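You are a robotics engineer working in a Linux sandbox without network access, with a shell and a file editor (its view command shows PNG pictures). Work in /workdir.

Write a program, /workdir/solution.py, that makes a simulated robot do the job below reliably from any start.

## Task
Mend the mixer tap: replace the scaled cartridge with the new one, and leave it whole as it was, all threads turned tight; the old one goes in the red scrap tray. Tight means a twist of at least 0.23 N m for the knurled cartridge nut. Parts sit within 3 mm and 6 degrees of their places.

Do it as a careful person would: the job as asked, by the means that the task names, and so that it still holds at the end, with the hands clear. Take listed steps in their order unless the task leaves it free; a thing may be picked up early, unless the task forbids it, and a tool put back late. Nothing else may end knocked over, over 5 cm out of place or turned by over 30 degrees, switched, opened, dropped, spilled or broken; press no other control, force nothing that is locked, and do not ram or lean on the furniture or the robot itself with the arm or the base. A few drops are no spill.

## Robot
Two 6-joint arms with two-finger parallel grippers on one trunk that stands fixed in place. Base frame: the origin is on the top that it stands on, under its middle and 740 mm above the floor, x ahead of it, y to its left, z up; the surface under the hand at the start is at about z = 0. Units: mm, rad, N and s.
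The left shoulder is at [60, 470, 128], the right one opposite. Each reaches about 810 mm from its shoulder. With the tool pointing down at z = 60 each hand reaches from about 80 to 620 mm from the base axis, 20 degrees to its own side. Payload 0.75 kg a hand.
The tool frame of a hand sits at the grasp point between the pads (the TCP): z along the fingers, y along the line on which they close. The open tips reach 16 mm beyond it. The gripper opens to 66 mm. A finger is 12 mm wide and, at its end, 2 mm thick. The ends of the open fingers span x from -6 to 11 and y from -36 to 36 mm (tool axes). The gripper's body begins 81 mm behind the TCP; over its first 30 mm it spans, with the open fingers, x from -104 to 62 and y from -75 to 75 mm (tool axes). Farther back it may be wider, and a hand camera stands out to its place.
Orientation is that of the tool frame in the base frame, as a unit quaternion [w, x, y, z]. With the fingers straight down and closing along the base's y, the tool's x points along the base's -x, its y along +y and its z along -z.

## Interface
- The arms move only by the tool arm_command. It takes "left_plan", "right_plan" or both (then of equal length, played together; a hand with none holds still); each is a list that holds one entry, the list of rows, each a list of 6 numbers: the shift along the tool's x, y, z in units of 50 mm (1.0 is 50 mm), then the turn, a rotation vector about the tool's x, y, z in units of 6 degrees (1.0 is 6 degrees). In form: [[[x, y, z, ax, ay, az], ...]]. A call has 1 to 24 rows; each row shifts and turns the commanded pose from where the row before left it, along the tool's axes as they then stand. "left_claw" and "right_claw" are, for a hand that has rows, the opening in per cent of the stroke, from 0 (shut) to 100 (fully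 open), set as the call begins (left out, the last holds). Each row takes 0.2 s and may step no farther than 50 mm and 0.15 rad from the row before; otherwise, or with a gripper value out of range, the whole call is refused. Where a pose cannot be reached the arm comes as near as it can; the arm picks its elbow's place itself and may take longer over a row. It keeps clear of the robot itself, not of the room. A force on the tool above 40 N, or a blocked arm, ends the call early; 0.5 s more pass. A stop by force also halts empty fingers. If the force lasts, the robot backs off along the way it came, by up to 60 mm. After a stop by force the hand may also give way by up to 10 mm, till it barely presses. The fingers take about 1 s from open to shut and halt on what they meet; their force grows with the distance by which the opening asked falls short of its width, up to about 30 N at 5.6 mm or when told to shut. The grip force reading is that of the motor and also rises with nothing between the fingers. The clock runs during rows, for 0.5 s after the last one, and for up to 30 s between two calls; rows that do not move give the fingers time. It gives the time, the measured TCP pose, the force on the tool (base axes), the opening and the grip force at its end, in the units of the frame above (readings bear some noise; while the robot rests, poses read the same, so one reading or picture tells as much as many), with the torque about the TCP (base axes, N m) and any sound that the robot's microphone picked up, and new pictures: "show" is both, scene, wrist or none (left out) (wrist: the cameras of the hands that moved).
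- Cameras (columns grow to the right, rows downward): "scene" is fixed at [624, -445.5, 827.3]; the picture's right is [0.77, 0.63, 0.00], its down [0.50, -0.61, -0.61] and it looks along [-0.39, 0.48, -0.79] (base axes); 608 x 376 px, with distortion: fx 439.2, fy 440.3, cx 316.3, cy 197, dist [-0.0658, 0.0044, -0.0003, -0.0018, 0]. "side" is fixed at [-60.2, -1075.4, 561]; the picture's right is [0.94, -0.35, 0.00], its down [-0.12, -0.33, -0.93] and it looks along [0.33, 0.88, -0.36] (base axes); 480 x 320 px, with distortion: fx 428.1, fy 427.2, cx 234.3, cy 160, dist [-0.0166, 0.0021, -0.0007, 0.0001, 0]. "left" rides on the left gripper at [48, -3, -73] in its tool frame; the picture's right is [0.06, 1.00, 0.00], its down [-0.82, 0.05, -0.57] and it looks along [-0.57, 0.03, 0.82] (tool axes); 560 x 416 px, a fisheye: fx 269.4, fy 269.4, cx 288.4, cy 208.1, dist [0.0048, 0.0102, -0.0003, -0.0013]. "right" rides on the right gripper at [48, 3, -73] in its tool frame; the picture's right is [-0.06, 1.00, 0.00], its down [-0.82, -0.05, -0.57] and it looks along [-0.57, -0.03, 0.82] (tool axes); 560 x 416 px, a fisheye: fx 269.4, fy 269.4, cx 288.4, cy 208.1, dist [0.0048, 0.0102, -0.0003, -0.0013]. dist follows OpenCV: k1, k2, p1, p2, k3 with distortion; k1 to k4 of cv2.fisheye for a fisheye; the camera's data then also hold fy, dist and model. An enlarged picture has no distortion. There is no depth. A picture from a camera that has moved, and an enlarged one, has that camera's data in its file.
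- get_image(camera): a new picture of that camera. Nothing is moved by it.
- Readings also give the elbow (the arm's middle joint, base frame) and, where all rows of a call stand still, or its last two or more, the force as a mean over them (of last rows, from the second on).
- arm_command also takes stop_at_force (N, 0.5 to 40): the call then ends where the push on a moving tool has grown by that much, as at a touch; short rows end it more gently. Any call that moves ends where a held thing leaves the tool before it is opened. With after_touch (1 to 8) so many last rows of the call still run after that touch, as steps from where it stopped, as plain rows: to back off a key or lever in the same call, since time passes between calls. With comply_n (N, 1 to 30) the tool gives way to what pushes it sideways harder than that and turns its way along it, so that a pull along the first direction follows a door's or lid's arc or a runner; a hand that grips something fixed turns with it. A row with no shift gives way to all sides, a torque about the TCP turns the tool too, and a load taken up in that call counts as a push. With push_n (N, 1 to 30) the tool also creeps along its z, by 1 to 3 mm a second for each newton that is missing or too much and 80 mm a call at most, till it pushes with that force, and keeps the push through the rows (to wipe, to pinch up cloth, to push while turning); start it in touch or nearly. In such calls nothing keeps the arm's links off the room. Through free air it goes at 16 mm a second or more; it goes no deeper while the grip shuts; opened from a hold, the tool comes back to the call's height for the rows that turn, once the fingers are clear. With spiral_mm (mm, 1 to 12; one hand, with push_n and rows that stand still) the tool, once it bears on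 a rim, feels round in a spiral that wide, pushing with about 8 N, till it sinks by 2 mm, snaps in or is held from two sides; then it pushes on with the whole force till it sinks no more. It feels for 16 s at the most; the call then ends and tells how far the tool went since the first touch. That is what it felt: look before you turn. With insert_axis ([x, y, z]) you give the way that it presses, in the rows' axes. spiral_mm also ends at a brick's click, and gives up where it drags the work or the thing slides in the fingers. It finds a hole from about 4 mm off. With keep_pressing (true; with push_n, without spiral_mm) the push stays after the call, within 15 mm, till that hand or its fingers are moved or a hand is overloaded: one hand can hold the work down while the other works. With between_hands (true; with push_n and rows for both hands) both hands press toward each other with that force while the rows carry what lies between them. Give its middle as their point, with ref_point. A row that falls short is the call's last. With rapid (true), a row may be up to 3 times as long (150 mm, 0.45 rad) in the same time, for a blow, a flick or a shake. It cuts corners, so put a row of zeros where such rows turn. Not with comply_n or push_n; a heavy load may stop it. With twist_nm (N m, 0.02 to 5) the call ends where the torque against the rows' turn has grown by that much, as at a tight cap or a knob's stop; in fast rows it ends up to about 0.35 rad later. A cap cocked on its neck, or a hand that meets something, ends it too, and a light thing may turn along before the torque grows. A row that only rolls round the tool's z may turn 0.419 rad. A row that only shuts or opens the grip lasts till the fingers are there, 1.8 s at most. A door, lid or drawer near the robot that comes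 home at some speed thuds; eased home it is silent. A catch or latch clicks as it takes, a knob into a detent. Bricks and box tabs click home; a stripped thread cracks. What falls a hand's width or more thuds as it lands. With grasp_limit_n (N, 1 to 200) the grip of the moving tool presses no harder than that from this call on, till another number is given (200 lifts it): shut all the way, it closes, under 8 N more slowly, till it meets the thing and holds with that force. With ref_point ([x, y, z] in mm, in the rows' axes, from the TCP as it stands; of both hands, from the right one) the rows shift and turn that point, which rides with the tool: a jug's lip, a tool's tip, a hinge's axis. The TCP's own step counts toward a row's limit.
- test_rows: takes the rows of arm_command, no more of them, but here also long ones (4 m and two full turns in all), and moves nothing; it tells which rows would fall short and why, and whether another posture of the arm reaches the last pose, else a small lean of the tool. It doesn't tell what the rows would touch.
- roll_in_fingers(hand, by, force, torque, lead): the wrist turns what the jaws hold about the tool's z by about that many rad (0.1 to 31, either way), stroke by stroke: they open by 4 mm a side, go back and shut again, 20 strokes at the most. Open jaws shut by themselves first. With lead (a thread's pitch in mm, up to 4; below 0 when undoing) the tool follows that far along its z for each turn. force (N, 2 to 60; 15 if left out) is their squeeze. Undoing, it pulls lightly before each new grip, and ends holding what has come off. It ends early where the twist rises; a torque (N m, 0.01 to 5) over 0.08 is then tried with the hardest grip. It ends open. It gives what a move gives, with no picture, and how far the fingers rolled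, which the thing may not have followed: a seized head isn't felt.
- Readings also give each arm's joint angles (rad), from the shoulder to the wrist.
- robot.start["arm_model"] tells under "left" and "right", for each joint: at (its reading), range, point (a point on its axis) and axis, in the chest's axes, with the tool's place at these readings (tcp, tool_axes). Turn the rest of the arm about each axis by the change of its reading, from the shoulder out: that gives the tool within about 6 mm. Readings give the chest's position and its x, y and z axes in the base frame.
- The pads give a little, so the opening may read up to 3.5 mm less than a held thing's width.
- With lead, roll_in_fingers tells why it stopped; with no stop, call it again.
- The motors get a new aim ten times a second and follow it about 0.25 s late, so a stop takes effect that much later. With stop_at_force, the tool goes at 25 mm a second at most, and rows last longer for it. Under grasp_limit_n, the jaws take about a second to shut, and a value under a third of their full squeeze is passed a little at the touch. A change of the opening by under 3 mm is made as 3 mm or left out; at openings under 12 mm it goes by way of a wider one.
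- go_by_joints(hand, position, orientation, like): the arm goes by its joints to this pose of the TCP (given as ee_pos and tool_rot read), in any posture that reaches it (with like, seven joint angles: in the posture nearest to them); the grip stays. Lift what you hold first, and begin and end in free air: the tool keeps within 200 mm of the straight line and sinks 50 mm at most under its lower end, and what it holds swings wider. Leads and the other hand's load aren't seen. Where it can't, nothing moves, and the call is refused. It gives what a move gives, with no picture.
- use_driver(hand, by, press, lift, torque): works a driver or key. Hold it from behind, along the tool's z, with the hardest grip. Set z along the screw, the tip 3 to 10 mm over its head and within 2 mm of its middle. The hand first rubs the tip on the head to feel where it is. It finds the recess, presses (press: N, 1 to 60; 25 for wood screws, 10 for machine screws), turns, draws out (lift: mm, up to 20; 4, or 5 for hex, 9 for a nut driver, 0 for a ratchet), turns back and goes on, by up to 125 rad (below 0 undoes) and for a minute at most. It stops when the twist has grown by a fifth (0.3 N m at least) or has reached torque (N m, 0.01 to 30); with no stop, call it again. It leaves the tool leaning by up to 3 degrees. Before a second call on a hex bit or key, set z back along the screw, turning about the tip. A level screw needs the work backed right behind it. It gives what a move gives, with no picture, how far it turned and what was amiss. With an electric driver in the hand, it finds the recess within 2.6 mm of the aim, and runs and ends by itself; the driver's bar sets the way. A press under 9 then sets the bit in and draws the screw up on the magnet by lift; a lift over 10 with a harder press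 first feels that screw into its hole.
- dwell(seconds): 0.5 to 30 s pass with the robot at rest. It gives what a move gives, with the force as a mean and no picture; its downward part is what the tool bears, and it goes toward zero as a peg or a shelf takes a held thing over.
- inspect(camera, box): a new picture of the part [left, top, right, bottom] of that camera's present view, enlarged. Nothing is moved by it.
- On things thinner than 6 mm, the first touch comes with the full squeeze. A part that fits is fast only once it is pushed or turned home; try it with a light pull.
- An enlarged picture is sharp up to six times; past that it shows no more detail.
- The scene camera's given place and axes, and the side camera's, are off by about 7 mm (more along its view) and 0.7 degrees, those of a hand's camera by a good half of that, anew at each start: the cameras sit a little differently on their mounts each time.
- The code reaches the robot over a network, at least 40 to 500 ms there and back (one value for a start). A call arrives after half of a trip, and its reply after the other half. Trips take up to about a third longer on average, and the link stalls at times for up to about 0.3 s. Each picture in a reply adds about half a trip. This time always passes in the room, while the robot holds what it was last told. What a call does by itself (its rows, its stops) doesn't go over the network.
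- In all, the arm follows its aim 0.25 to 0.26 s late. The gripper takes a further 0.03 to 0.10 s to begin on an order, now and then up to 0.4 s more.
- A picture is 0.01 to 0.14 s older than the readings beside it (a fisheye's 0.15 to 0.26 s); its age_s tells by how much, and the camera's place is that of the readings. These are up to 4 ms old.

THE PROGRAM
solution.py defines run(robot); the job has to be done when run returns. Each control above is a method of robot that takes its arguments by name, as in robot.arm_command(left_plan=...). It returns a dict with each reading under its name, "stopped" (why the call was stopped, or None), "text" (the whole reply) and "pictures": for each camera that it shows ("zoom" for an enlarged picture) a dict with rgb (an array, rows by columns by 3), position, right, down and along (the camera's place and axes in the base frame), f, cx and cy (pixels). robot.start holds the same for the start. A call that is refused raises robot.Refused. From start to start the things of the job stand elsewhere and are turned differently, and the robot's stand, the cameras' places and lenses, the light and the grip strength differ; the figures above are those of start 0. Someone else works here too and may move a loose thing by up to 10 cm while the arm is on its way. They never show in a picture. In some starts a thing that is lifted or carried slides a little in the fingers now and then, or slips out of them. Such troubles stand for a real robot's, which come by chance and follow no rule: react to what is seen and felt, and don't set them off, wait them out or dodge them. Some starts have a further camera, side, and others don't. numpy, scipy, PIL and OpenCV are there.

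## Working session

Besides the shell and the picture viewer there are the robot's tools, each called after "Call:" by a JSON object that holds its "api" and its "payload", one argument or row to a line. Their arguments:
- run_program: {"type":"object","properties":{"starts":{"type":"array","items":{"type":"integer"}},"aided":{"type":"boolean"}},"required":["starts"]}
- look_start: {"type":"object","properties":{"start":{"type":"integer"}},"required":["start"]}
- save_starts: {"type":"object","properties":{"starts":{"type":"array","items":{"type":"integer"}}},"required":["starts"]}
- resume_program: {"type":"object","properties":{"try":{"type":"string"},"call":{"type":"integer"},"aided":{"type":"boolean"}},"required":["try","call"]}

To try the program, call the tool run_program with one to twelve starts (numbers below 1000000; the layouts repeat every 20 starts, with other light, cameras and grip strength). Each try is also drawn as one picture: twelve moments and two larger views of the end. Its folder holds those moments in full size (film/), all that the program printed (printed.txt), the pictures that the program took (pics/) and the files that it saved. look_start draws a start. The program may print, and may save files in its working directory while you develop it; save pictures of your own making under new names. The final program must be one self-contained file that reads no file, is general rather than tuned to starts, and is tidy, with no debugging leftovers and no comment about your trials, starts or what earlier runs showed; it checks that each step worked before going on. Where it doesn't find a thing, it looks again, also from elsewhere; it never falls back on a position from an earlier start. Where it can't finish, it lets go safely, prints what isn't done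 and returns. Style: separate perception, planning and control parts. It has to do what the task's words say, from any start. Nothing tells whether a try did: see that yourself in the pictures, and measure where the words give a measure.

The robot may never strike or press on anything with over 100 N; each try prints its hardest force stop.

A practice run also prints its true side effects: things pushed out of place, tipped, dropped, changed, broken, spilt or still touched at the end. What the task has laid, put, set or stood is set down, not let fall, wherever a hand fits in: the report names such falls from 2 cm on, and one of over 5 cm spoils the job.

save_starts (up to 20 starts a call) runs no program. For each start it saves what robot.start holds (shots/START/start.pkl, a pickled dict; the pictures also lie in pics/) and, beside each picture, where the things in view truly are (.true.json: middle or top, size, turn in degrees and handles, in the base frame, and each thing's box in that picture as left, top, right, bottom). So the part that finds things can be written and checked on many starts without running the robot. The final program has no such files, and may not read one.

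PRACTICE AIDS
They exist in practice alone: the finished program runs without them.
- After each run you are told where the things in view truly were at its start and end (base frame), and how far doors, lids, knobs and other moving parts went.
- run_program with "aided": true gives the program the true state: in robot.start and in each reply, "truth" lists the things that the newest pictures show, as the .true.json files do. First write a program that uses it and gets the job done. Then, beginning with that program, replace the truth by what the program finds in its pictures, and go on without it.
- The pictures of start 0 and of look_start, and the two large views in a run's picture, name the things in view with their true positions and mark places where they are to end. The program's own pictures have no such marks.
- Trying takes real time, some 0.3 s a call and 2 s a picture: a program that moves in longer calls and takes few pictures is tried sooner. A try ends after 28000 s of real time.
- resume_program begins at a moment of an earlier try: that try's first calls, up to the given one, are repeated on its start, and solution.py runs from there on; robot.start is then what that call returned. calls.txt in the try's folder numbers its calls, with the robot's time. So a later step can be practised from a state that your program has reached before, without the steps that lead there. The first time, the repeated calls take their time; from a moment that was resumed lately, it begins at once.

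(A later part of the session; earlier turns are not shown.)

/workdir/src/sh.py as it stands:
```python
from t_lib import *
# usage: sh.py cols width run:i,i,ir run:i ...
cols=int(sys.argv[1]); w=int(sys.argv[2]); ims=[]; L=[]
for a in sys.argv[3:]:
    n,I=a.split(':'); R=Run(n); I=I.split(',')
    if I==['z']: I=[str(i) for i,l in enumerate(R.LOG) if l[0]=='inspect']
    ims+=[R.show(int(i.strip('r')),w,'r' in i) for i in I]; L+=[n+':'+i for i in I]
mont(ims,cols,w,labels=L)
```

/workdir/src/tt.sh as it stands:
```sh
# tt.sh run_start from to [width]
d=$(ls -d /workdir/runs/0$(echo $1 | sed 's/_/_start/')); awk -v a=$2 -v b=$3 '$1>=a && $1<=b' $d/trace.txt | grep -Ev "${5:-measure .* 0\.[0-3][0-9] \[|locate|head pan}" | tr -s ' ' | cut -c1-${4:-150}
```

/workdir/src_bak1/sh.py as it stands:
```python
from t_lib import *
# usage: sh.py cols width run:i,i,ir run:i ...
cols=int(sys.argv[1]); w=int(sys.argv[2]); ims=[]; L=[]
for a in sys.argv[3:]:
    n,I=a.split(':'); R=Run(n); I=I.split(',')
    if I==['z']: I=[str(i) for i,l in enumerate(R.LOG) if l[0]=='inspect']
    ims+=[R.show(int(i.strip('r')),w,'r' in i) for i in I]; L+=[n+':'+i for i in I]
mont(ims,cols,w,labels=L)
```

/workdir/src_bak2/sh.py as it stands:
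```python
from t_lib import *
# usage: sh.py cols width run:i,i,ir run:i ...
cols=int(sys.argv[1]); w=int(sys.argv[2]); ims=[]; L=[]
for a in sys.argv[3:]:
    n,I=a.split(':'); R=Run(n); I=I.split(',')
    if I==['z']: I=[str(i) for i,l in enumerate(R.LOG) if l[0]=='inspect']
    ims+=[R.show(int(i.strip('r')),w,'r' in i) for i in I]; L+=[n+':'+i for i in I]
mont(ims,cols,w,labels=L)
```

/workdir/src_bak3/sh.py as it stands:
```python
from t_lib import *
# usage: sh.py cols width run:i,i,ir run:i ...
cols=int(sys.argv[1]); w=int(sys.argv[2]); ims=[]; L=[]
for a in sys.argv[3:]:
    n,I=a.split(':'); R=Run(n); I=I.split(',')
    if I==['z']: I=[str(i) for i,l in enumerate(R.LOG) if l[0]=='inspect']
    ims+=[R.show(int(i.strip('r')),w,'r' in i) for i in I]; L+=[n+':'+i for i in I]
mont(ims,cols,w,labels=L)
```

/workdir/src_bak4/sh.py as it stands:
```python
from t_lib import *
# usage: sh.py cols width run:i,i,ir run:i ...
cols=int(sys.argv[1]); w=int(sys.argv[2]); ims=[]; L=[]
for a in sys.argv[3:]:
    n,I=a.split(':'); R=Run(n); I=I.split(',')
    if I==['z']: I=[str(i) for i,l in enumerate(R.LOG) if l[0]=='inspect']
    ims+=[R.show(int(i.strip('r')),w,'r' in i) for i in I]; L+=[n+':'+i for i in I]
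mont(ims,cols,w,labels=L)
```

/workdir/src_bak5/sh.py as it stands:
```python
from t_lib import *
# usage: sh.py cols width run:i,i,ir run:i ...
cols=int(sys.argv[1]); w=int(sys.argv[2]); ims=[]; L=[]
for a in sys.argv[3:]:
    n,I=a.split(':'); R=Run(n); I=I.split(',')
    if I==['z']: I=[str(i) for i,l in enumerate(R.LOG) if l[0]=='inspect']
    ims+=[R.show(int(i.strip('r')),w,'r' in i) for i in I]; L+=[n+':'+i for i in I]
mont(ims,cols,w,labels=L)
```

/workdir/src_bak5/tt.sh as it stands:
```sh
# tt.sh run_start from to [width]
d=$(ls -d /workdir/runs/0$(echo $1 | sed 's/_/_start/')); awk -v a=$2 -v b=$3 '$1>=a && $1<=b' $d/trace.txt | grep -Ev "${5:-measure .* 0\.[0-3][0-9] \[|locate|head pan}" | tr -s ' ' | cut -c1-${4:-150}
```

Call:
{"api": "run_program", "payload": {
  "starts": [100,101,102,103],
  "aided": true
}}

```text
start 100: the program ran to its end; ended at 714 s after 251 calls; force stops 0; side effects: none; picture: runs/048_start100/film.png
truly, at the start (base frame, mm): new cartridge middle [387.0, 181.0, 38.0], turned 24.0 degrees; cartridge cover middle [370.0, -20.0, 124.0], turned -90.0 degrees; mixer lever middle [341.0, -20.0, 156.0], turned -90.0 degrees; mixer scrap top [305.0, -225.0, 13.0], turned -90.0 degrees; red scrap tray middle [305.0, -225.0, 20.0], turned -90.0 degrees; basin mixer tap middle [342.0, -20.0, 63.0], turned -90.0 degrees; grey work board middle [360.0, -20.0, 11.0], turned -90.0 degrees; tap leaflet middle [639.0, -6.0, 133.0], turned -90.0 degrees
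truly, at the end (base frame, mm): new cartridge middle [387.0, 181.0, 38.0], turned 24.0 degrees; cartridge cover middle [371.0, -18.0, 124.0], turned -91.0 degrees; mixer lever middle [211.0, 244.0, 15.0], turned -171.0 degrees; scaled cartridge middle [371.0, -20.0, 130.0], turned -90.0 degrees; mixer scrap top [305.0, -225.0, 13.0], turned -90.0 degrees; red scrap tray middle [305.0, -225.0, 20.0], turned -90.0 degrees
30 DROP [-159.  250.   15.] tilt 34
45   found [-68.   89.2   9. ] y-178 t0.0
50 Trouble: the lever is not where it was
88 Trouble: the lever is not where it was
127 Trouble: the lever is not where it was
167 Trouble: the lever is not where it was
205 Trouble: the lever is not where it was
245 Trouble: the lever is not where it was
246 FATAL too many tries [-159.  250.   15.] tilt 34
calls 252 pics 124 clock 714.1 real 989 cpu 404

start 101: the program ran to its end; ended at 271 s after 117 calls; force stops 0; side effects: mixer lever is still touched; picture: runs/048_start101/film.png
truly, at the start (base frame, mm): new cartridge middle [359.0, 194.0, 38.0], turned -32.0 degrees; cartridge cover middle [320.0, 30.0, 124.0], turned -90.0 degrees; mixer lever middle [291.0, 30.0, 156.0], turned -90.0 degrees; mixer scrap top [255.0, -175.0, 13.0], turned -90.0 degrees; red scrap tray middle [255.0, -175.0, 20.0], turned -90.0 degrees; basin mixer tap middle [292.0, 30.0, 63.0], turned -90.0 degrees; grey work board middle [310.0, 30.0, 11.0], turned -90.0 degrees; tap leaflet middle [579.0, -10.0, 133.0], turned -90.0 degrees
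truly, at the end (base frame, mm): new cartridge middle [359.0, 194.0, 38.0], turned -32.0 degrees; cartridge cover middle [320.0, 30.0, 124.0], turned -90.0 degrees; mixer lever middle [254.0, 277.0, 79.0], turned 126.0 degrees; scaled cartridge middle [320.0, 30.0, 130.0], turned -90.0 degrees; mixer scrap top [255.0, -175.0, 13.0], turned -90.0 degrees; basin mixer tap middle [292.0, 30.0, 63.0], turned -90.0 degrees; grey work board middle [310.0, 30.0, 11.0], turned -90.0 degrees; red scrap tray middle [255.0, -175.0, 20.0], turned -90.0 degrees; tap leaflet middle [579.0, -10.0, 133.0], turned -90.0 degrees
29 DROP [-89. 162.  20.] tilt 180
33   found [-67.9 180.1  31. ] y180 t180.0
71   STOOD [-46. 221.  20.] tilt 0
90 DROP [-130.  189.   20.] tilt 180
94   found [-121.2  164.4   31. ] y90 t180.0
116 Trouble: the lever has shifted in the fingers
116 Trouble: the left hand cannot reach its goal
116 Trouble: the left hand cannot reach its goal
116 Trouble: the left hand cannot reach its goal
116 Trouble: the left hand cannot reach its goal
116 Trouble: the left hand cannot reach its goal
117 FATAL too many tries [-63. 245.  79.] tilt 180
117 Trouble: the left hand cannot reach its goal
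117 Trouble: the left hand cannot reach its goal
117 Trouble: the left hand cannot reach its goal
117 Trouble: the left hand cannot reach its goal
117 Trouble: the left hand cannot reach its goal
117 Trouble: the left hand cannot reach its goal
117 Traceback (most recent call last):
  File "solution.py", line 1644, in run
    try: _run(Spy(robot))
         ~~~~^^^^^^^^^^^^
  File "solution.py", line 1567, in run
    Job(robot).run()
    ~~~~~~~~~~~~~~^^
  File "solution.py", line 1674, in test
    s.attempt(s.withdraw)
    ~~~~~~~~~^^^^^^^^^^^^
  File "solution.py", line 1531, in attempt
    raise Fatal("too many tries")
<run_path>.Fatal: too many tries

calls 118 pics 34 clock 267.3 real 383 cpu 110

start 102: the program ran to its end; ended at 368 s after 201 calls; force stops 0; side effects: none; picture: runs/048_start102/film.png
truly, at the start (base frame, mm): new cartridge middle [357.0, 95.0, 38.0], turned -152.0 degrees; cartridge cover middle [370.0, -20.0, 124.0], turned -90.0 degrees; mixer lever middle [341.0, -20.0, 156.0], turned -90.0 degrees; mixer scrap top [305.0, -225.0, 13.0], turned -90.0 degrees; basin mixer tap middle [342.0, -20.0, 63.0], turned -90.0 degrees; red scrap tray middle [305.0, -225.0, 20.0], turned -90.0 degrees; grey work board middle [360.0, -20.0, 11.0], turned -90.0 degrees; tap leaflet middle [612.0, -2.0, 133.0], turned -90.0 degrees
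truly, at the end (base frame, mm): new cartridge middle [357.0, 95.0, 38.0], turned -152.0 degrees; cartridge cover middle [370.0, -20.0, 124.0], turned -89.0 degrees; knurled cartridge nut middle [371.0, -20.0, 121.0], turned -91.0 degrees; mixer lever middle [342.0, -19.0, 156.0], turned -92.0 degrees; scaled cartridge middle [371.0, -20.0, 130.0], turned -91.0 degrees; mixer scrap top [305.0, -225.0, 13.0], turned -90.0 degrees; red scrap tray middle [305.0, -225.0, 20.0], turned -90.0 degrees
30 DROP [-57. 161.  25.] tilt 90
34   found [-40.  171.5  29. ] y43 t90.0
72   STOOD [-80. 270.  20.] tilt 0
90 DROP [ 49. 320.  20.] tilt 180
95   found [ 58.1 274.8  31. ] y0 t180.0
100 Trouble: the lever is not where it was
144   STOOD [-69. 253.  20.] tilt 0
calls 202 pics 46 clock 368.4 real 450 cpu 74

start 103: the program ran to its end; ended at 476 s after 134 calls; force stops 0; side effects: none; picture: runs/048_start103/film.png
truly, at the start (base frame, mm): new cartridge middle [301.0, 169.0, 38.0], turned 121.0 degrees; cartridge cover middle [270.0, 30.0, 124.0], turned -90.0 degrees; mixer lever middle [241.0, 30.0, 156.0], turned -90.0 degrees; mixer scrap top [205.0, -175.0, 13.0], turned -90.0 degrees; basin mixer tap middle [242.0, 30.0, 63.0], turned -90.0 degrees; red scrap tray middle [205.0, -175.0, 20.0], turned -90.0 degrees; grey work board middle [260.0, 30.0, 11.0], turned -90.0 degrees; tap leaflet middle [523.0, -12.0, 133.0], turned -89.0 degrees
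truly, at the end (base frame, mm): new cartridge middle [301.0, 169.0, 38.0], turned 121.0 degrees; cartridge cover middle [270.0, 30.0, 124.0], turned -90.0 degrees; mixer lever middle [209.0, 270.0, 25.0], turned 2.0 degrees; scaled cartridge middle [270.0, 30.0, 130.0], turned -90.0 degrees; mixer scrap top [205.0, -175.0, 13.0], turned -90.0 degrees; red scrap tray middle [205.0, -175.0, 20.0], turned -90.0 degrees
33 DROP [-82. 233.  20.] tilt 0
37   found [-84.6 207.4   9. ] y-84 t0.0
56 DROP [-123.  225.   23.] tilt 90
85   found [-99.6 235.5  29. ] y1 t90.0
120 Trouble: the lever is not where it was put
127 Trouble: the left hand has no free way to its goal
128 Trouble: the left hand has no free way to its goal
129 Trouble: the left hand has no free way to its goal
130 Trouble: the left hand has no free way to its goal
131 Trouble: the left hand has no free way to its goal
132 FATAL too many tries [-55. 237.  25.] tilt 90
calls 135 pics 46 clock 475.5 real 711 cpu 314
```

```bash
cd /workdir/src; sh tt.sh 48_101 30 117 200; echo; sh tt.sh 48_103 56 133 200 | head -90
```

```text
32 measure lever 0.51 [-67.6 180.7 9. ] y32 t0.0 d[0.9 1.8 0. 0. 0. 3.6]
32 measure lever 0.51 [-67.6 180.7 9. ] y32 t0.0 d[ 0.4 -0.7 0. 0. 0. -2.1]
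32 measure lever 0.51 [-67.7 180.7 9. ] y32 t0.0 d[ 0.2 1. 0. 0. 0. -7.8]
32 measure lever 0.59 [-67.9 180. 31. ] y0 t180.0 d[ 0.2 0.6 0. 0. 0. -3.2]
32 measure lever 0.59 [-67.9 179.9 31. ] y0 t180.0 d[ 0.7 1. 0. 0. -0. 2.5]
32 measure lever 0.59 [-68.4 179. 31. ] y180 t180.0 d[-0.2 -0.6 0. -0. 0. 13.5]
32 recognise(camera,lever) [-60. 183. 25.] False
33 measure lever 0.57 [-67.6 180.7 9. ] y32 t0.0 d[-1.1 0.8 0. 0. 0. 3.6]
33 measure lever 0.57 [-67.6 180.7 9. ] y32 t0.0 d[ 0.4 0.3 0. 0. 0. -2.1]
33 measure lever 0.57 [-67.6 180.7 9. ] y32 t0.0 d[-0. 0.9 0. 0. 0. 20.7]
33 measure lever 0.61 [-67.9 179.9 31. ] y180 t180.0 d[-1.3 0. 0. 0. -0. 2.5]
33 measure lever 0.62 [-67.9 180.1 31. ] y0 t180.0 d[ 0.2 -0.3 0. -0. 0. -3.2]
33 measure lever 0.62 [-67.9 180.1 31. ] y180 t180.0 d[ 0.4 1.6 0. 0. 0. 13.9]
33 recognise(camera,lever) [-108. 156. 25.] True
33 PRINT found [-67.9 180.1 31. ] y180 t180.0
33 stand_up(lever)
33 move(lever)
33 pick(lever)
33 approach(left hand,lever,w18 z[0.6 0. 0.8])
35 travel(left hand,[-131.2 141.8 78.6],43) miss [ 0.8 -1.2 0.3 0.2 0.1 0. ] q [ 1.53 0.2 2. -0.61 1.31 -0.83]
38 measure lever 0.57 [-68.4 179. 31. ] y-135 t180.0 d[-0.6 -1.1 0. -0. 0. 2.4]
40 creep [-130.1 138.1 41.6] True: 7.5/35/2.3 1.8/13/1.4 1.6/1/0.3
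42 measure lever 0.59 [-68. 179. 31.] y-135 t180.0 d[ 0.4 -0.1 0. 0. 0. -0.1]
47 creep [-129.7 138.1 23.6] True: 2.0/20/0.3 1.5/16/0.8 0.5/9/1.1 1.1/3/2.1 0.7/2/2.0 0.4/1/2.0
48 set_fingers(0) -> 17.2 at [-127.6 135.1 24.6]
50 creep [-68. 179. 86.] True: 0.0/-55/0.0 5.8/-28/1.2 1.8/-1/0.5
53 travel(left hand,[-61.8 229.6 144.6]) miss [-0.5 -0.6 -2. -0.1 0.2 0.3] q [ 1.35 0.44 1.93 -0.91 2. 2.56]
56 measure lever 0.61 [-53.7 262.9 74.5] y65 t57.5 d[ 0.9 1.9 2. -0.3 -2.7 -1.2] inhand [53.6 0. 53.5]
58 creep [-40. 260. 39.4] True: 14.0/35/8.2 1.2/10/0.9 0.2/-0/0.3
61 creep [-40. 260. 24.9] True: 0.2/14/0.3 0.7/9/0.1 0.6/3/0.4 0.9/-0/0.7
62 set_fingers(43) -> 43.1 at [-58.6 229.1 91.8]
64 creep [-58.6 229.1 109.8] True: 0.0/-18/0.0 0.6/-9/0.3 0.3/1/0.3
65 creep [-58.7 228.8 147.4] True: 0.0/-37/0.0 2.6/0/0.7
67 travel(left hand,[ -2.6 229.1 200. ],66) miss [ 0.8 -0.7 1.2 0.3 -0.5 -0.1] q [ 0.77 -0.04 1.71 -0.1 1.53 0.05]
67 seek(left hand,lever)
70 measure lever 0.93 [-33.9 247.7 9. ] y58 t0.0 d[0.4 0.3 0. 0. 0. 0.6]
70 measure lever 0.93 [-34. 247.7 9. ] y58 t0.0 d[ 0.9 -1.1 0. 0. 0. -5.1]
70 measure lever 0.93 [-33.9 247.7 9. ] y58 t0.0 d[ 1.5 -0.3 0. 0. 0. -10.8]
70 measure lever 0.40 [-29.6 241.8 29. ] y50 t90.0 d[0. 0. 0. 0. 0. 0.]
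70 measure lever 0.51 [-51.4 194.4 29. ] y-113 t90.0 d[-0.2 -0.2 0. 0. -0. -0.5]
70 measure lever 0.58 [-34.4 245.7 31. ] y0 t180.0 d[-0. 0.3 0. 0. -0. 0.7]
70 measure lever 0.68 [-34.2 248.8 31. ] y-135 t180.0 d[ 0.7 -0.1 0. 0. 0. -4.6]
70 recognise(camera,lever) [-30. 243. 25.] True
71 PRINT STOOD [-46. 221. 20.] tilt 0
71 pick(lever)
71 approach(left hand,lever,w39 z[ 0. 0. -1.])
72 travel(left hand,[-31.3 249.2 86.5],64) miss [-2.2 2.1 -2.9 0.3 0.5 0.5] q [ 0.72 -0.09 2.17 -0.01 1.02 1.19]
75 measure lever 0.76 [-34.2 247.8 9. ] y58 t0.0 d[-0.3 0.1 0. 0. 0. -0.1]
77 creep [-31.6 249.3 49.5] True: 2.8/38/0.5 0.5/18/0.2 1.2/1/0.4
79 measure lever 0.80 [-34.5 247.4 9. ] y58 t0.0 d[-0.2 -0.4 0. 0. 0. 0.1]
83 creep [-31.9 248.9 31.5] True: 1.8/18/0.4 0.7/12/0.3 1.0/6/0.6 1.4/1/0.6 0.4/-1/0.7
84 set_fingers(0) -> 39.1 at [-31.9 249.5 29.6]
86 creep [-34.5 247.4 64. ] True: 0.0/-55/0.0 5.7/-26/0.3[F-9] 1.7/1/0.2[F-9]
87 travel(left hand,[-32.9 189.6 158.4]) miss [-0.7 -0.7 0.9 -0.1 0.4 -0.1] q [ 0.96 -0.11 1.96 -0.2 1.17 -0.55]
88 !! heard: thud
88 set_fingers(66) -> 66.0 at [-32. 190.3 158.1]
90 PRINT DROP [-130. 189. 20.] tilt 180
91 travel(left hand,[-32.9 189.6 200. ],66) miss [ 1. 0.8 1.4 -0.4 0. 0.2] q [ 0.86 -0.08 1.76 -0.01 1.42 -0.01]
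91 seek(left hand,lever)
94 measure lever 0.41 [-120.2 165.1 9. ] y-74 t0.0 d[0. 0. 0. 0. 0. 0.]
94 measure lever 0.42 [-120.8 164. 9. ] y-92 t0.0 d[0. 0. 0. 0. 0. 0.]
94 measure lever 0.71 [-121.2 164.2 31. ] y-90 t180.0 d[0.3 0.3 0. 0. 0. 1.2]
94 measure lever 0.72 [-121.2 164.4 31. ] y90 t180.0 d[-0.1 -0. 0. 0. -0. 12.6]
94 measure lever 0.70 [-121.2 164.3 31. ] y0 t180.0 d[ 1. 1.2 0. -0. 0. 6.9]
94 recognise(camera,lever) [-108. 183. 25.] True
94 PRINT found [-121.2 164.4 31. ] y90 t180.0
94 stand_up(lever)
94 move(lever)
94 pick(lever)
94 approach(left hand,lever,w39 z[ 0.1 -0. 1. ])
95 travel(left hand,[-120.3 162.1 81.6],64) miss [-2.2 1.4 -0.7 -0.1 -0.1 -0.1] q [ 1.13 -0.06 2.16 -0.01 0.95 -0.08]
98 measure lever 0.65 [-121.5 163.5 31. ] y117 t180.0 d[-0.3 -0.9 0. 0. -0. 1. ]
100 creep [-120.5 161.2 44.6] True: 1.3/35/0.8 2.1/19/0.8 0.5/0/0.2
102 measure lever 0.69 [-121. 163.2 31. ] y104 t180.0 d[ 0.5 -0.3 0. 0. 0. 0.2]
106 creep [-120. 160.9 26.6] True: 0.5/19/0.4 1.3/12/0.8 0.8/6/0.4 1.1/1/0.5 0.9/1/0.4
107 set_fingers(0) -> 38.9 at [-113. 163.6 26.7]
109 creep [-121. 163.2 86. ] True: 0.0/-55/0.0[F11] 7.7/-27/2.2 4.6/-1/0.4[F-9]
110 travel(left hand,[-41.3 267.8 81.7]) miss [-3.6 2.8 -4.2 0.5 -0.1 0.8] q [ 0.73 -0.15 2.24 -0.06 0.99 1.23]
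116 PRINT Trouble: the lever has shifted in the fingers
116 recover()
116 PRINT Trouble: the left hand cannot reach its goal
116 recover()
116 PRINT Trouble: the left hand cannot reach its goal
116 recover()
116 PRINT Trouble: the left hand cannot reach its goal
116 recover()
116 PRINT Trouble: the left hand cannot reach its goal
116 recover()
116 PRINT Trouble: the left hand cannot reach its goal
117 PRINT FATAL too many tries [-63. 245. 79.] tilt 180
117 recover()
117 PRINT Trouble: the left hand cannot reach its goal
117 recover()
117 PRINT Trouble: the left hand cannot reach its goal
117 recover()
117 PRINT Trouble: the left hand cannot reach its goal
117 recover()
117 PRINT Trouble: the left hand cannot reach its goal
117 recover()
117 PRINT Trouble: the left hand cannot reach its goal
117 recover()
117 PRINT Trouble: the left hand cannot reach its goal
117 PRINT Traceback (most recent call last):

56 PRINT DROP [-123. 225. 23.] tilt 90
57 travel(left hand,[-19.1 163.3 200. ],66) miss [-0.9 0.4 -1.2 -0.3 0.2 -0.1] q [0.93 0.14 1.52 0.02 1.84 0.04]
57 seek(left hand,lever)
60 measure lever 0.49 [-106. 213.6 29. ] y-7 t90.0 d[0. 0. 0. 0. 0. 0.]
60 measure lever 0.49 [-103.2 212.8 29. ] y-13 t90.0 d[0. 0. 0. 0. 0. 0.]
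60 measure lever 0.42 [-102.6 214.1 29. ] y-18 t90.0 d[0. 0. 0. 0. 0. 0.]
60 measure lever 0.59 [-98.9 234.7 29. ] y-0 t90.0 d[ 0.2 -0.8 0. -0. 0. -1.2]
60 measure lever 0.40 [-122.5 240.4 29. ] y-5 t90.0 d[0. 0. 0. 0. 0. 0.]
60 measure lever 0.40 [-100.6 233.8 31. ] y0 t180.0 d[0. 0. 0. 0. 0. 0.]
60 recognise(camera,lever) [-117. 228. 25.] False
61 measure lever 0.42 [-35.2 81.2 29. ] y-179 t90.0 d[0. 0. 0. 0. 0. 0.]
61 measure lever 0.47 [30. 58.6 29. ] y-7 t90.0 d[0. 0. 0. 0. 0. 0.]
61 measure lever 0.45 [-32.4 59.9 29. ] y-176 t90.0 d[0. 0. 0. 0. 0. 0.]
61 measure lever 0.43 [-17.3 57. 29. ] y-170 t90.0 d[0. 0. 0. 0. 0. 0.]
61 measure lever 0.46 [-33.2 60.8 29. ] y179 t90.0 d[0. 0. 0. 0. 0. 0.]
61 recognise(camera,lever) [ 9. 75. 25.] False
62 measure lever 0.40 [-137. 243.8 29. ] y164 t90.0 d[0. 0. 0. 0. 0. 0.]
62 measure lever 0.42 [-99.4 234.4 31. ] y0 t180.0 d[0. 0. 0. 0. 0. 0.]
62 recognise(camera,lever) [-66. 225. 25.] False
63 travel(left hand,[ -3. 174.7 200. ],66) miss [ 0.1 -0.5 0. 0.5 0. -0.1] q [0.87 0.19 1.46 0.03 1.93 0.04]
63 seek(left hand,lever)
66 measure lever 0.49 [-101.2 212.8 29. ] y-13 t90.0 d[0. 0. 0. 0. 0. 0.]
66 measure lever 0.49 [-100. 213.6 29. ] y-7 t90.0 d[0. 0. 0. 0. 0. 0.]
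66 measure lever 0.42 [-99.1 214.6 29. ] y-1 t90.0 d[0. 0. 0. 0. 0. 0.]
66 measure lever 0.55 [-99. 235.3 29. ] y2 t90.0 d[ 0.1 -0.2 0. 0. 0. 0.6]
66 measure lever 0.48 [-108.5 238.4 29. ] y-5 t90.0 d[0. 0. 0. 0. 0. 0.]
66 measure lever 0.45 [-130. 242.4 29. ] y7 t90.0 d[0. 0. 0. 0. 0. 0.]
66 measure lever 0.44 [-94. 234. 31.] y0 t180.0 d[0. 0. 0. 0. 0. 0.]
66 measure lever 0.40 [-103.3 234.6 31. ] y0 t180.0 d[0. 0. 0. 0. 0. 0.]
66 recognise(camera,lever) [-117. 228. 25.] False
67 measure lever 0.41 [-133. 241.8 29. ] y164 t90.0 d[0. 0. 0. 0. 0. 0.]
67 measure lever 0.40 [-78.1 234.4 29. ] y1 t90.0 d[0. 0. 0. 0. 0. 0.]
67 recognise(camera,lever) [-66. 225. 25.] False
68 measure lever 0.40 [32.9 63.6 29. ] y-1 t90.0 d[0. 0. 0. 0. 0. 0.]
68 measure lever 0.45 [32. 58.6 29. ] y-7 t90.0 d[0. 0. 0. 0. 0. 0.]
68 measure lever 0.43 [33.5 62.6 29. ] y5 t90.0 d[0. 0. 0. 0. 0. 0.]
68 measure lever 0.42 [-22.4 59.9 29. ] y-176 t90.0 d[0. 0. 0. 0. 0. 0.]
68 measure lever 0.43 [-15.3 59. 29. ] y-170 t90.0 d[0. 0. 0. 0. 0. 0.]
68 recognise(camera,lever) [ 9. 75. 25.] False
69 travel(left hand,[-60. 100. 200.],66) miss [ 2.4 -0.6 -1.4 0.1 0.1 0.3] q [1.12 0.04 1.61 0.04 1.54 0.04]
69 seek(left hand,lever)
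72 measure lever 0.41 [-36.4 77.1 29. ] y176 t90.0 d[0. 0. 0. 0. 0. 0.]
72 measure lever 0.46 [-36.4 58.9 29. ] y-176 t90.0 d[0. 0. 0. 0. 0. 0.]
72 recognise(camera,lever) [ 3. 72. 25.] False
73 measure lever 0.47 [-55.3 58.3 29. ] y87 t90.0 d[0. 0. 0. 0. 0. 0.]
73 recognise(camera,lever) [-60. 42. 25.] False
74 measure lever 0.41 [-34.3 60. 29. ] y-170 t90.0 d[0. 0. 0. 0. 0. 0.]
74 measure lever 0.41 [-35.4 60.9 29. ] y-176 t90.0 d[0. 0. 0. 0. 0. 0.]
74 recognise(camera,lever) [-30. 114. 25.] False
75 travel(left hand,[ 70. 250. 200.],66) miss [-2.7 0.5 -2.2 0.4 0. -0.2] q [ 0.56 -0.04 1.71 0.04 1.52 0.05]
75 seek(left hand,lever)
78 recognise(camera,lever) [ 9. 78. 25.] False
79 recognise(camera,lever) [ 36. 165. 25.] False
80 measure lever 0.40 [-29.4 79.1 29. ] y176 t90.0 d[0. 0. 0. 0. 0. 0.]
80 measure lever 0.40 [25.8 97.2 29. ] y13 t90.0 d[0. 0. 0. 0. 0. 0.]
80 measure lever 0.41 [-29.4 62.9 29. ] y-176 t90.0 d[0. 0. 0. 0. 0. 0.]
80 recognise(camera,lever) [-42. 78. 25.] False
82 travel(left hand,[-180.9 108.6 200. ],66) miss [-1. 0.5 0.2 -0.2 -0. -0.1] q [1.44 0.18 1.48 0.02 1.94 0.03]
82 seek(left hand,lever)
85 measure lever 0.45 [-161.4 242.1 29. ] y176 t90.0 d[0. 0. 0. 0. 0. 0.]
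85 measure lever 0.42 [-97.5 233.4 29. ] y-5 t90.0 d[0. 0. 0. 0. 0. 0.]
85 measure lever 0.74 [-99.6 235.5 29. ] y1 t90.0 d[ 0.5 1.1 0. 0. 0. -0.3]
85 measure lever 0.41 [-97.2 232.3 29. ] y-10 t90.0 d[0. 0. 0. 0. 0. 0.]
85 measure lever 0.46 [-101. 223. 31.] y0 t180.0 d[0. 0. 0. 0. 0. 0.]
85 measure lever 0.41 [-99.6 224.8 31. ] y0 t180.0 d[0. 0. 0. 0. 0. 0.]
85 recognise(camera,lever) [-108. 231. 25.] True
85 PRINT found [-99.6 235.5 29. ] y1 t90.0
85 stand_up(lever)
85 move(lever)
85 pick(lever)
85 approach(left hand,lever,w9 z[-0.5 -0.9 0. ])
87 travel(left hand,[-131.6 222.1 86.2],34) miss [ 0.7 1.8 0.1 -0. 0.1 0.1] q [ 0.97 -0.15 2.27 0.29 1.29 0.83]
90 measure lever 0.53 [-101. 235. 29.] y-0 t90.0 d[-1.4 -0.5 0. 0. -0. -1. ]
92 creep [-133.2 222.2 49.2] True: 0.9/37/1.6 2.0/17/0.8 0.6/0/0.4
94 measure lever 0.50 [-101.2 234.5 29. ] y2 t90.0 d[-0.2 -0.5 0. 0. -0. 2.3]
97 creep [-132.9 220.5 31.2] True: 1.6/18/2.2 2.3/12/0.5 0.5/6/0.3 0.3/1/0.4
98 set_fingers(0) -> 7.4 at [-133.5 221.2 31.2]
100 creep [-101.2 234.5 84. ] True: 0.0/-55/0.0 2.9/-25/0.6 0.5/1/0.4
101 travel(left hand,[-70.5 234.1 86.2]) miss [ 0.4 -1.5 2. -0.2 -0.3 -0.3] q [ 0.75 -0.07 2.19 0.28 1.32 0.75]
104 measure lever 0.51 [-44.2 254.4 82.5] y7 t89.3 d[ 4.1 0.8 0.2 0. -0.1 2. ] inhand [-25.1 4. -7.5]
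106 creep [-40. 251. 43.] True: 5.4/39/1.7 1.3/16/0.5 0.2/1/0.7
110 creep [-40. 251. 28.5] False: 0.2/15/0.7 0.1/9/0.7 0.8/5/0.9[F10] 1.0/4/0.6[F23]
111 set_fingers(34) -> 34.1 at [-67.7 232. 29.7]
114 creep [-67.7 232. 47.7] True: 0.0/-18/0.0 0.6/-10/1.1 5.0/-2/0.8 1.2/1/0.6
115 creep [-66.7 231.4 86.1] True: 0.0/-37/0.0 1.7/-1/0.3
117 measure lever 0.47 [-39.1 251.4 32. ] y9 t90.0 d[0. 0. 0. 0. 0. 0.]
120 measure lever 0.46 [-39.1 251.4 32. ] y9 t90.0 d[0. 0. 0. 0. 0. 0.]
120 PRINT Trouble: the lever is not where it was put
120 recover()
121 set_fingers(59.1) -> 59.0 at [-66.4 231.9 86.7]
```

```bash
cd /workdir/src; python3 sh.py 3 520 48_101:102,113,113r,116r 48_103:94,104 ; ls ../v | head -3
```

```text
a.png
b.png
cal.pkl
```

View /workdir/v/a.png

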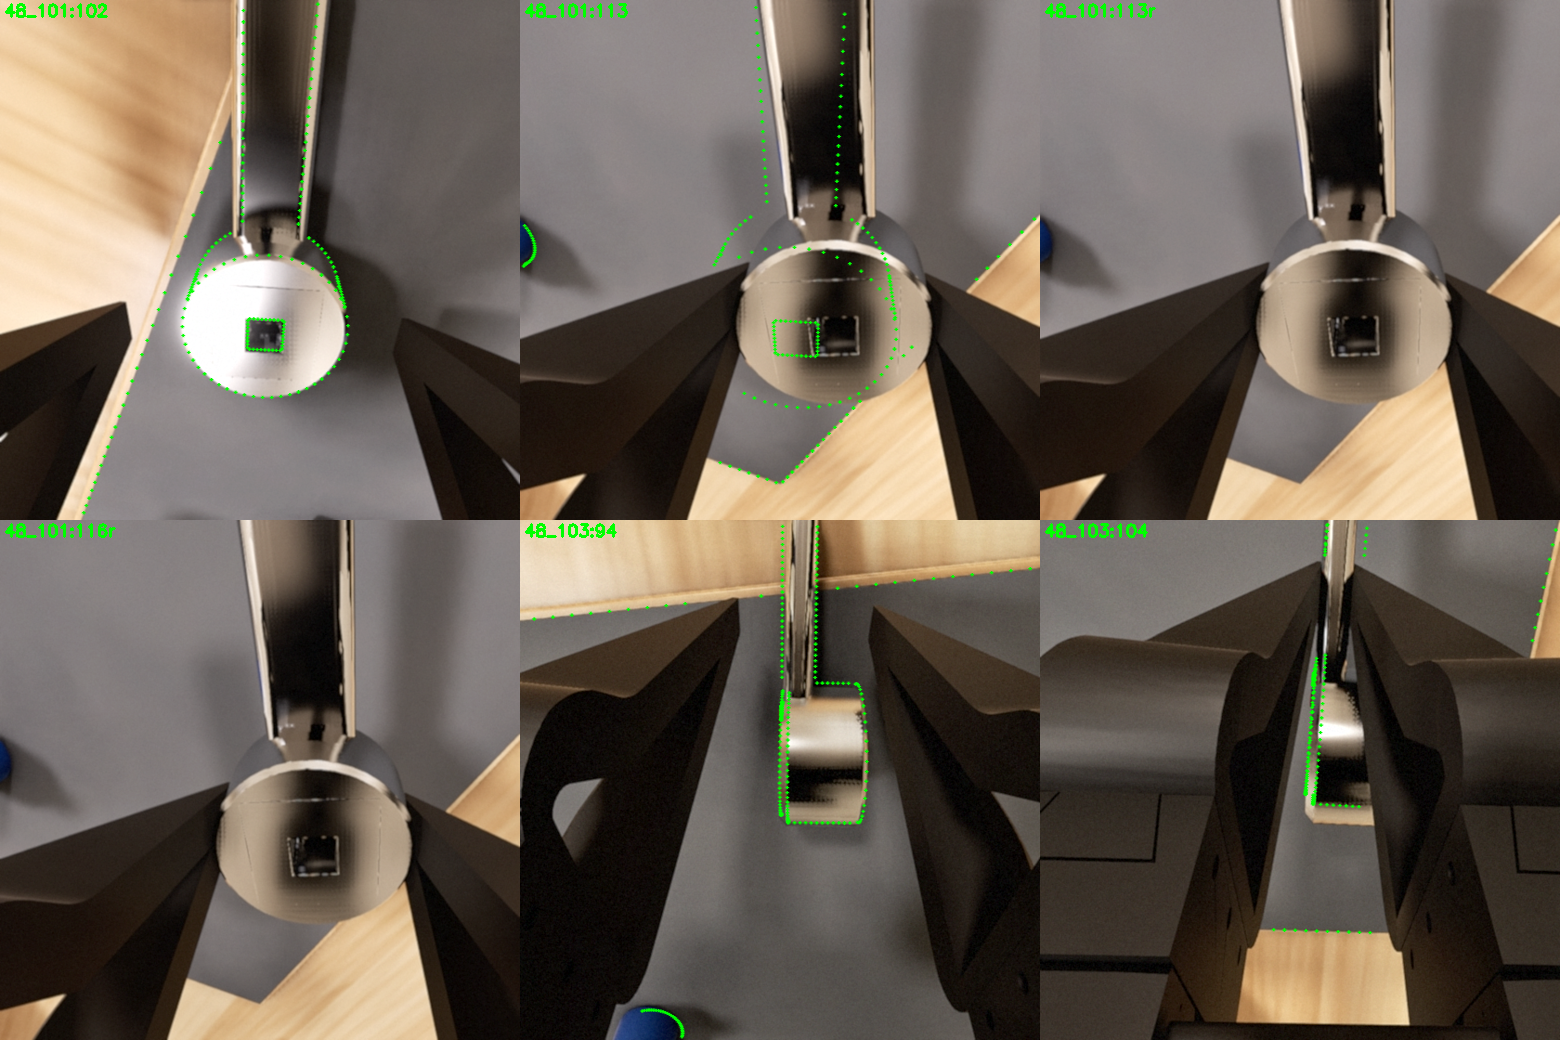

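```bash
cd /workdir/src; sh tt.sh 48_103 120 133 200 | grep -v "measure lever 0.4" | head -30;  sh tt.sh 48_100 30 51 200 | grep -v "measure lever 0.4"; sh tt.sh 48_102 90 144 200 | grep -v "measure lever 0.4"; python3 sh.py 3 520 48_100:33,34,34r,45,45r,49
```

```text
120 PRINT Trouble: the lever is not where it was put
120 recover()
121 set_fingers(59.1) -> 59.0 at [-66.4 231.9 86.7]
121 stand_up(lever)
122 travel(left hand,[ 15.1 189.5 200. ],66) miss [ 0.3 -1.8 4.9 -0.3 -0.5 -0.6] q [0.8 0.21 1.46 0.03 1.93 0.05]
122 seek(left hand,lever)
125 measure lever 0.58 [-28.8 251.9 29. ] y8 t90.0 d[ 0.3 -0.5 0. -0. 0. 1.6]
125 measure lever 0.58 [-28.2 252.1 29. ] y8 t90.0 d[-0.1 0.7 0. -0. 0. 7.2]
125 recognise(camera,lever) [-42. 246. 25.] False
126 measure lever 0.56 [-29. 252.2 29. ] y8 t90.0 d[0. 0.8 0. 0. 0. 1.6]
126 measure lever 0.52 [-32.1 249.6 31. ] y0 t180.0 d[-4.6 -3.2 0. 0. 0. -2. ]
126 recognise(camera,lever) [-90. 231. 25.] False
127 measure lever 0.64 [-26.8 61.1 29. ] y-176 t90.0 d[-3.4 -0.7 0. -0. -0. 0. ]
127 recognise(camera,lever) [12. 75. 25.] True
127 move(lever)
127 pick(lever)
127 approach(left hand,lever,w9 z[ 0.5 -0.8 -0. ])
127 PRINT Trouble: the left hand has no free way to its goal
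127 recover()
128 set_fingers(66) -> 65.9 at [ 16.9 188.9 195.7]
128 stand_up(lever)
128 move(lever)
128 pick(lever)
128 approach(left hand,lever,w9 z[ 0.5 -0.8 -0. ])
128 PRINT Trouble: the left hand has no free way to its goal
128 recover()
129 set_fingers(66) -> 65.9 at [ 16.8 188.8 195.4]
129 stand_up(lever)
129 move(lever)
129 pick(lever)
30 PRINT DROP [-159. 250. 15.] tilt 34
30 seek(left hand,lever)
33 measure lever 0.52 [-31.5 81.7 29. ] y163 t90.0 d[ 0.5 -0.1 0. -0. -0. -1.2]
33 measure lever 0.51 [-30.6 81.1 29. ] y161 t90.0 d[-0.2 -1.3 0. -0. -0. 3.1]
33 recognise(camera,lever) [-3. 81. 25.] False
34 recognise(camera,lever) [-66. 54. 25.] False
35 recognise(camera,lever) [-129. 237. 25.] False
36 travel(left hand,[-79.3 207.1 200. ],66) miss [-1.1 -1.4 3.3 -0.7 -0.4 0.2] q [0.87 0.02 1.66 0.06 1.46 0.05]
36 seek(left hand,lever)
39 measure lever 0.52 [-32.5 78.9 29. ] y164 t90.0 d[ 3.5 -1.9 0. -0. -0. -0. ]
39 recognise(camera,lever) [ 3. 78. 25.] False
40 recognise(camera,lever) [-132. 240. 25.] False
41 recognise(camera,lever) [-48. 75. 25.] False
42 travel(left hand,[-60. 250. 200.],66) miss [ 0.8 1.9 -2.7 0.5 0.3 0.1] q [ 0.75 -0.06 1.73 0.06 1.44 0.07]
42 seek(left hand,lever)
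45 measure lever 0.87 [-68. 89.2 9. ] y-178 t0.0 d[-5. 0.4 0. 0. 0. -0.6]
45 measure lever 0.68 [-64.9 91.8 9. ] y-180 t0.0 d[ 0. -1.4 0. 0. 0. 2.9]
45 recognise(camera,lever) [ 6. 78. 25.] True
45 PRINT found [-68. 89.2 9. ] y-178 t0.0
45 pick(lever)
45 approach(left hand,lever,w39 z[ 0. 0. -1.])
47 travel(left hand,[-70.9 89.9 86.5],64) miss [-2.8 -1.6 -0.1 -0.3 -0.1 0.2] q [ 1.01 0.42 1.45 0.06 1.25 -2.3 ]
50 PRINT Trouble: the lever is not where it was
50 recover()
51 set_fingers(66) -> 65.9 at [-67.4 90.1 86.8]
90 PRINT DROP [ 49. 320. 20.] tilt 180
91 travel(left hand,[ 28.9 205.8 200. ],66) miss [ 0.1 -1.3 0.6 -0.1 0.1 -0.2] q [ 0.69 0.28 1.31 0. 1.55 -0.03]
91 seek(left hand,lever)
94 recognise(camera,lever) [-39. 75. 25.] False
95 measure lever 0.74 [ 58.1 274.8 31. ] y0 t180.0 d[ 0.2 0.3 0. -0. -0. 3.7]
95 measure lever 0.74 [ 58.1 274.8 31. ] y-104 t180.0 d[-0.6 -0.3 0. 0. 0. -2. ]
95 measure lever 0.57 [ 58.1 274.7 31. ] y14 t180.0 d[-0.2 -0.2 0. 0. -0. 3. ]
95 recognise(camera,lever) [ 69. 273. 25.] True
95 PRINT found [ 58.1 274.8 31. ] y0 t180.0
95 stand_up(lever)
95 move(lever)
95 pick(lever)
95 approach(left hand,lever,w18 z[0.6 0. 0.8])
97 travel(left hand,[ 40.9 346.7 78.6],43) miss [ 1. 2.1 -1.7 0.3 0.6 -0.3] q [0.07 0.07 2.18 0.91 0.86 1.25]
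100 PRINT Trouble: the lever is not where it was
100 recover()
101 set_fingers(66) -> 66.0 at [ 38.2 344.8 79. ]
101 creep [ 38.2 344.8 80. ] True: 0.0/-1/0.0
101 stand_up(lever)
103 travel(left hand,[ 58.1 274.8 200. ],66) miss [-0.3 0.2 0.3 -0.3 0.3 -0.1] q [ 0.53 0.23 1.37 0. 1.53 -0.03]
103 seek(left hand,lever)
106 measure lever 0.74 [-10.6 211.6 31. ] y0 t180.0 d[-0.6 -0.5 0. 0. 0. 1.6]
106 measure lever 0.74 [-10.4 211.6 31. ] y0 t180.0 d[ 0.4 -0.4 0. 0. -0. 7.3]
106 measure lever 0.74 [-10.4 211.7 31. ] y0 t180.0 d[ 0.4 -0.3 0. 0. -0. -175.1]
106 recognise(camera,lever) [ -6. 207. 25.] True
106 move(lever)
106 pick(lever)
106 approach(left hand,lever,w18 z[0.6 0. 0.8])
108 travel(left hand,[-17.9 285.2 78.6],43) miss [-0.8 -0. -0.2 0.5 0.3 0.1] q [ 0.27 -0. 2.29 0.96 0.8 1.25]
111 measure lever 0.68 [-10.3 212. 31. ] y0 t180.0 d[ 0.3 0.4 0. -0. 0. 0.2]
113 creep [-17.8 285.6 41.6] True: 0.7/37/0.7 1.9/18/0.4 1.4/-1/0.9
115 measure lever 0.54 [ -9.5 212.3 31. ] y0 t180.0 d[0.8 0.3 0. 0. 0. 0.3]
118 creep [-17.4 285.8 23.6] True: 1.9/18/0.9 0.5/13/0.2 0.3/6/0.5 0.3/1/0.4
119 set_fingers(0) -> 17.0 at [-17. 286.1 24.5]
122 creep [ -9.5 212.3 86. ] True: 0.0/-55/0.0 1.7/-27/1.3 3.8/-3/0.5[F-9] 0.6/0/0.7
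125 travel(left hand,[-72.1 241.1 145. ]) miss [-0.5 0.1 -0.6 -0.4 0.4 0.5] q [ 1.39 0.37 2.08 -1.25 1.73 2.43]
128 measure lever 0.60 [-51. 261.9 76.1] y33 t63.6 d[ 0.3 -0.3 -1.6 -0.3 1.8 -0.3] inhand [53.8 -0.3 50.9]
130 creep [-40. 260. 39.4] True: 11.2/37/10.2 0.9/12/1.6 1.2/1/1.6
133 creep [-40. 260. 24.9] True: 1.2/15/1.6 0.7/8/1.0 0.9/3/0.5 0.8/0/0.2
134 set_fingers(43) -> 43.2 at [-73.1 240.3 88.7]
136 creep [-73.1 240.3 106.7] True: 0.0/-18/0.0 0.3/-9/0.4 0.5/-0/0.9
137 creep [-73.3 239.9 143.2] True: 0.0/-37/0.0 1.7/-1/0.9
140 travel(left hand,[-40.4 259.3 200. ],66) miss [-0.6 -0.4 0.3 0.2 -0.2 -0.1] q [ 0.76 -0.1 1.8 -0.08 1.3 0.05]
140 seek(left hand,lever)
143 measure lever 0.91 [-40.9 247.9 9. ] y17 t0.0 d[0.4 0.3 0. 0. 0. 0.2]
143 measure lever 0.91 [-40.9 247.9 9. ] y17 t0.0 d[-0.6 -0.4 0. 0. 0. -5.5]
143 measure lever 0.91 [-40.9 247.9 9. ] y17 t0.0 d[-0.3 1.2 0. 0. 0. 5.9]
143 measure lever 0.55 [-37.1 246.3 31. ] y0 t180.0 d[ 2.2 0.7 0. -0. 0. 0.4]
143 measure lever 0.54 [-41.5 248.3 31. ] y0 t180.0 d[ 0.8 0. 0. 0. 0. -1.1]
143 recognise(camera,lever) [-75. 249. 25.] True
144 PRINT STOOD [-69. 253. 20.] tilt 0
144 stand_up(lever)
144 move(lever)
144 pick(lever)
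144 approach(left hand,lever,w39 z[ 0.4 -0.2 -0.9])
```

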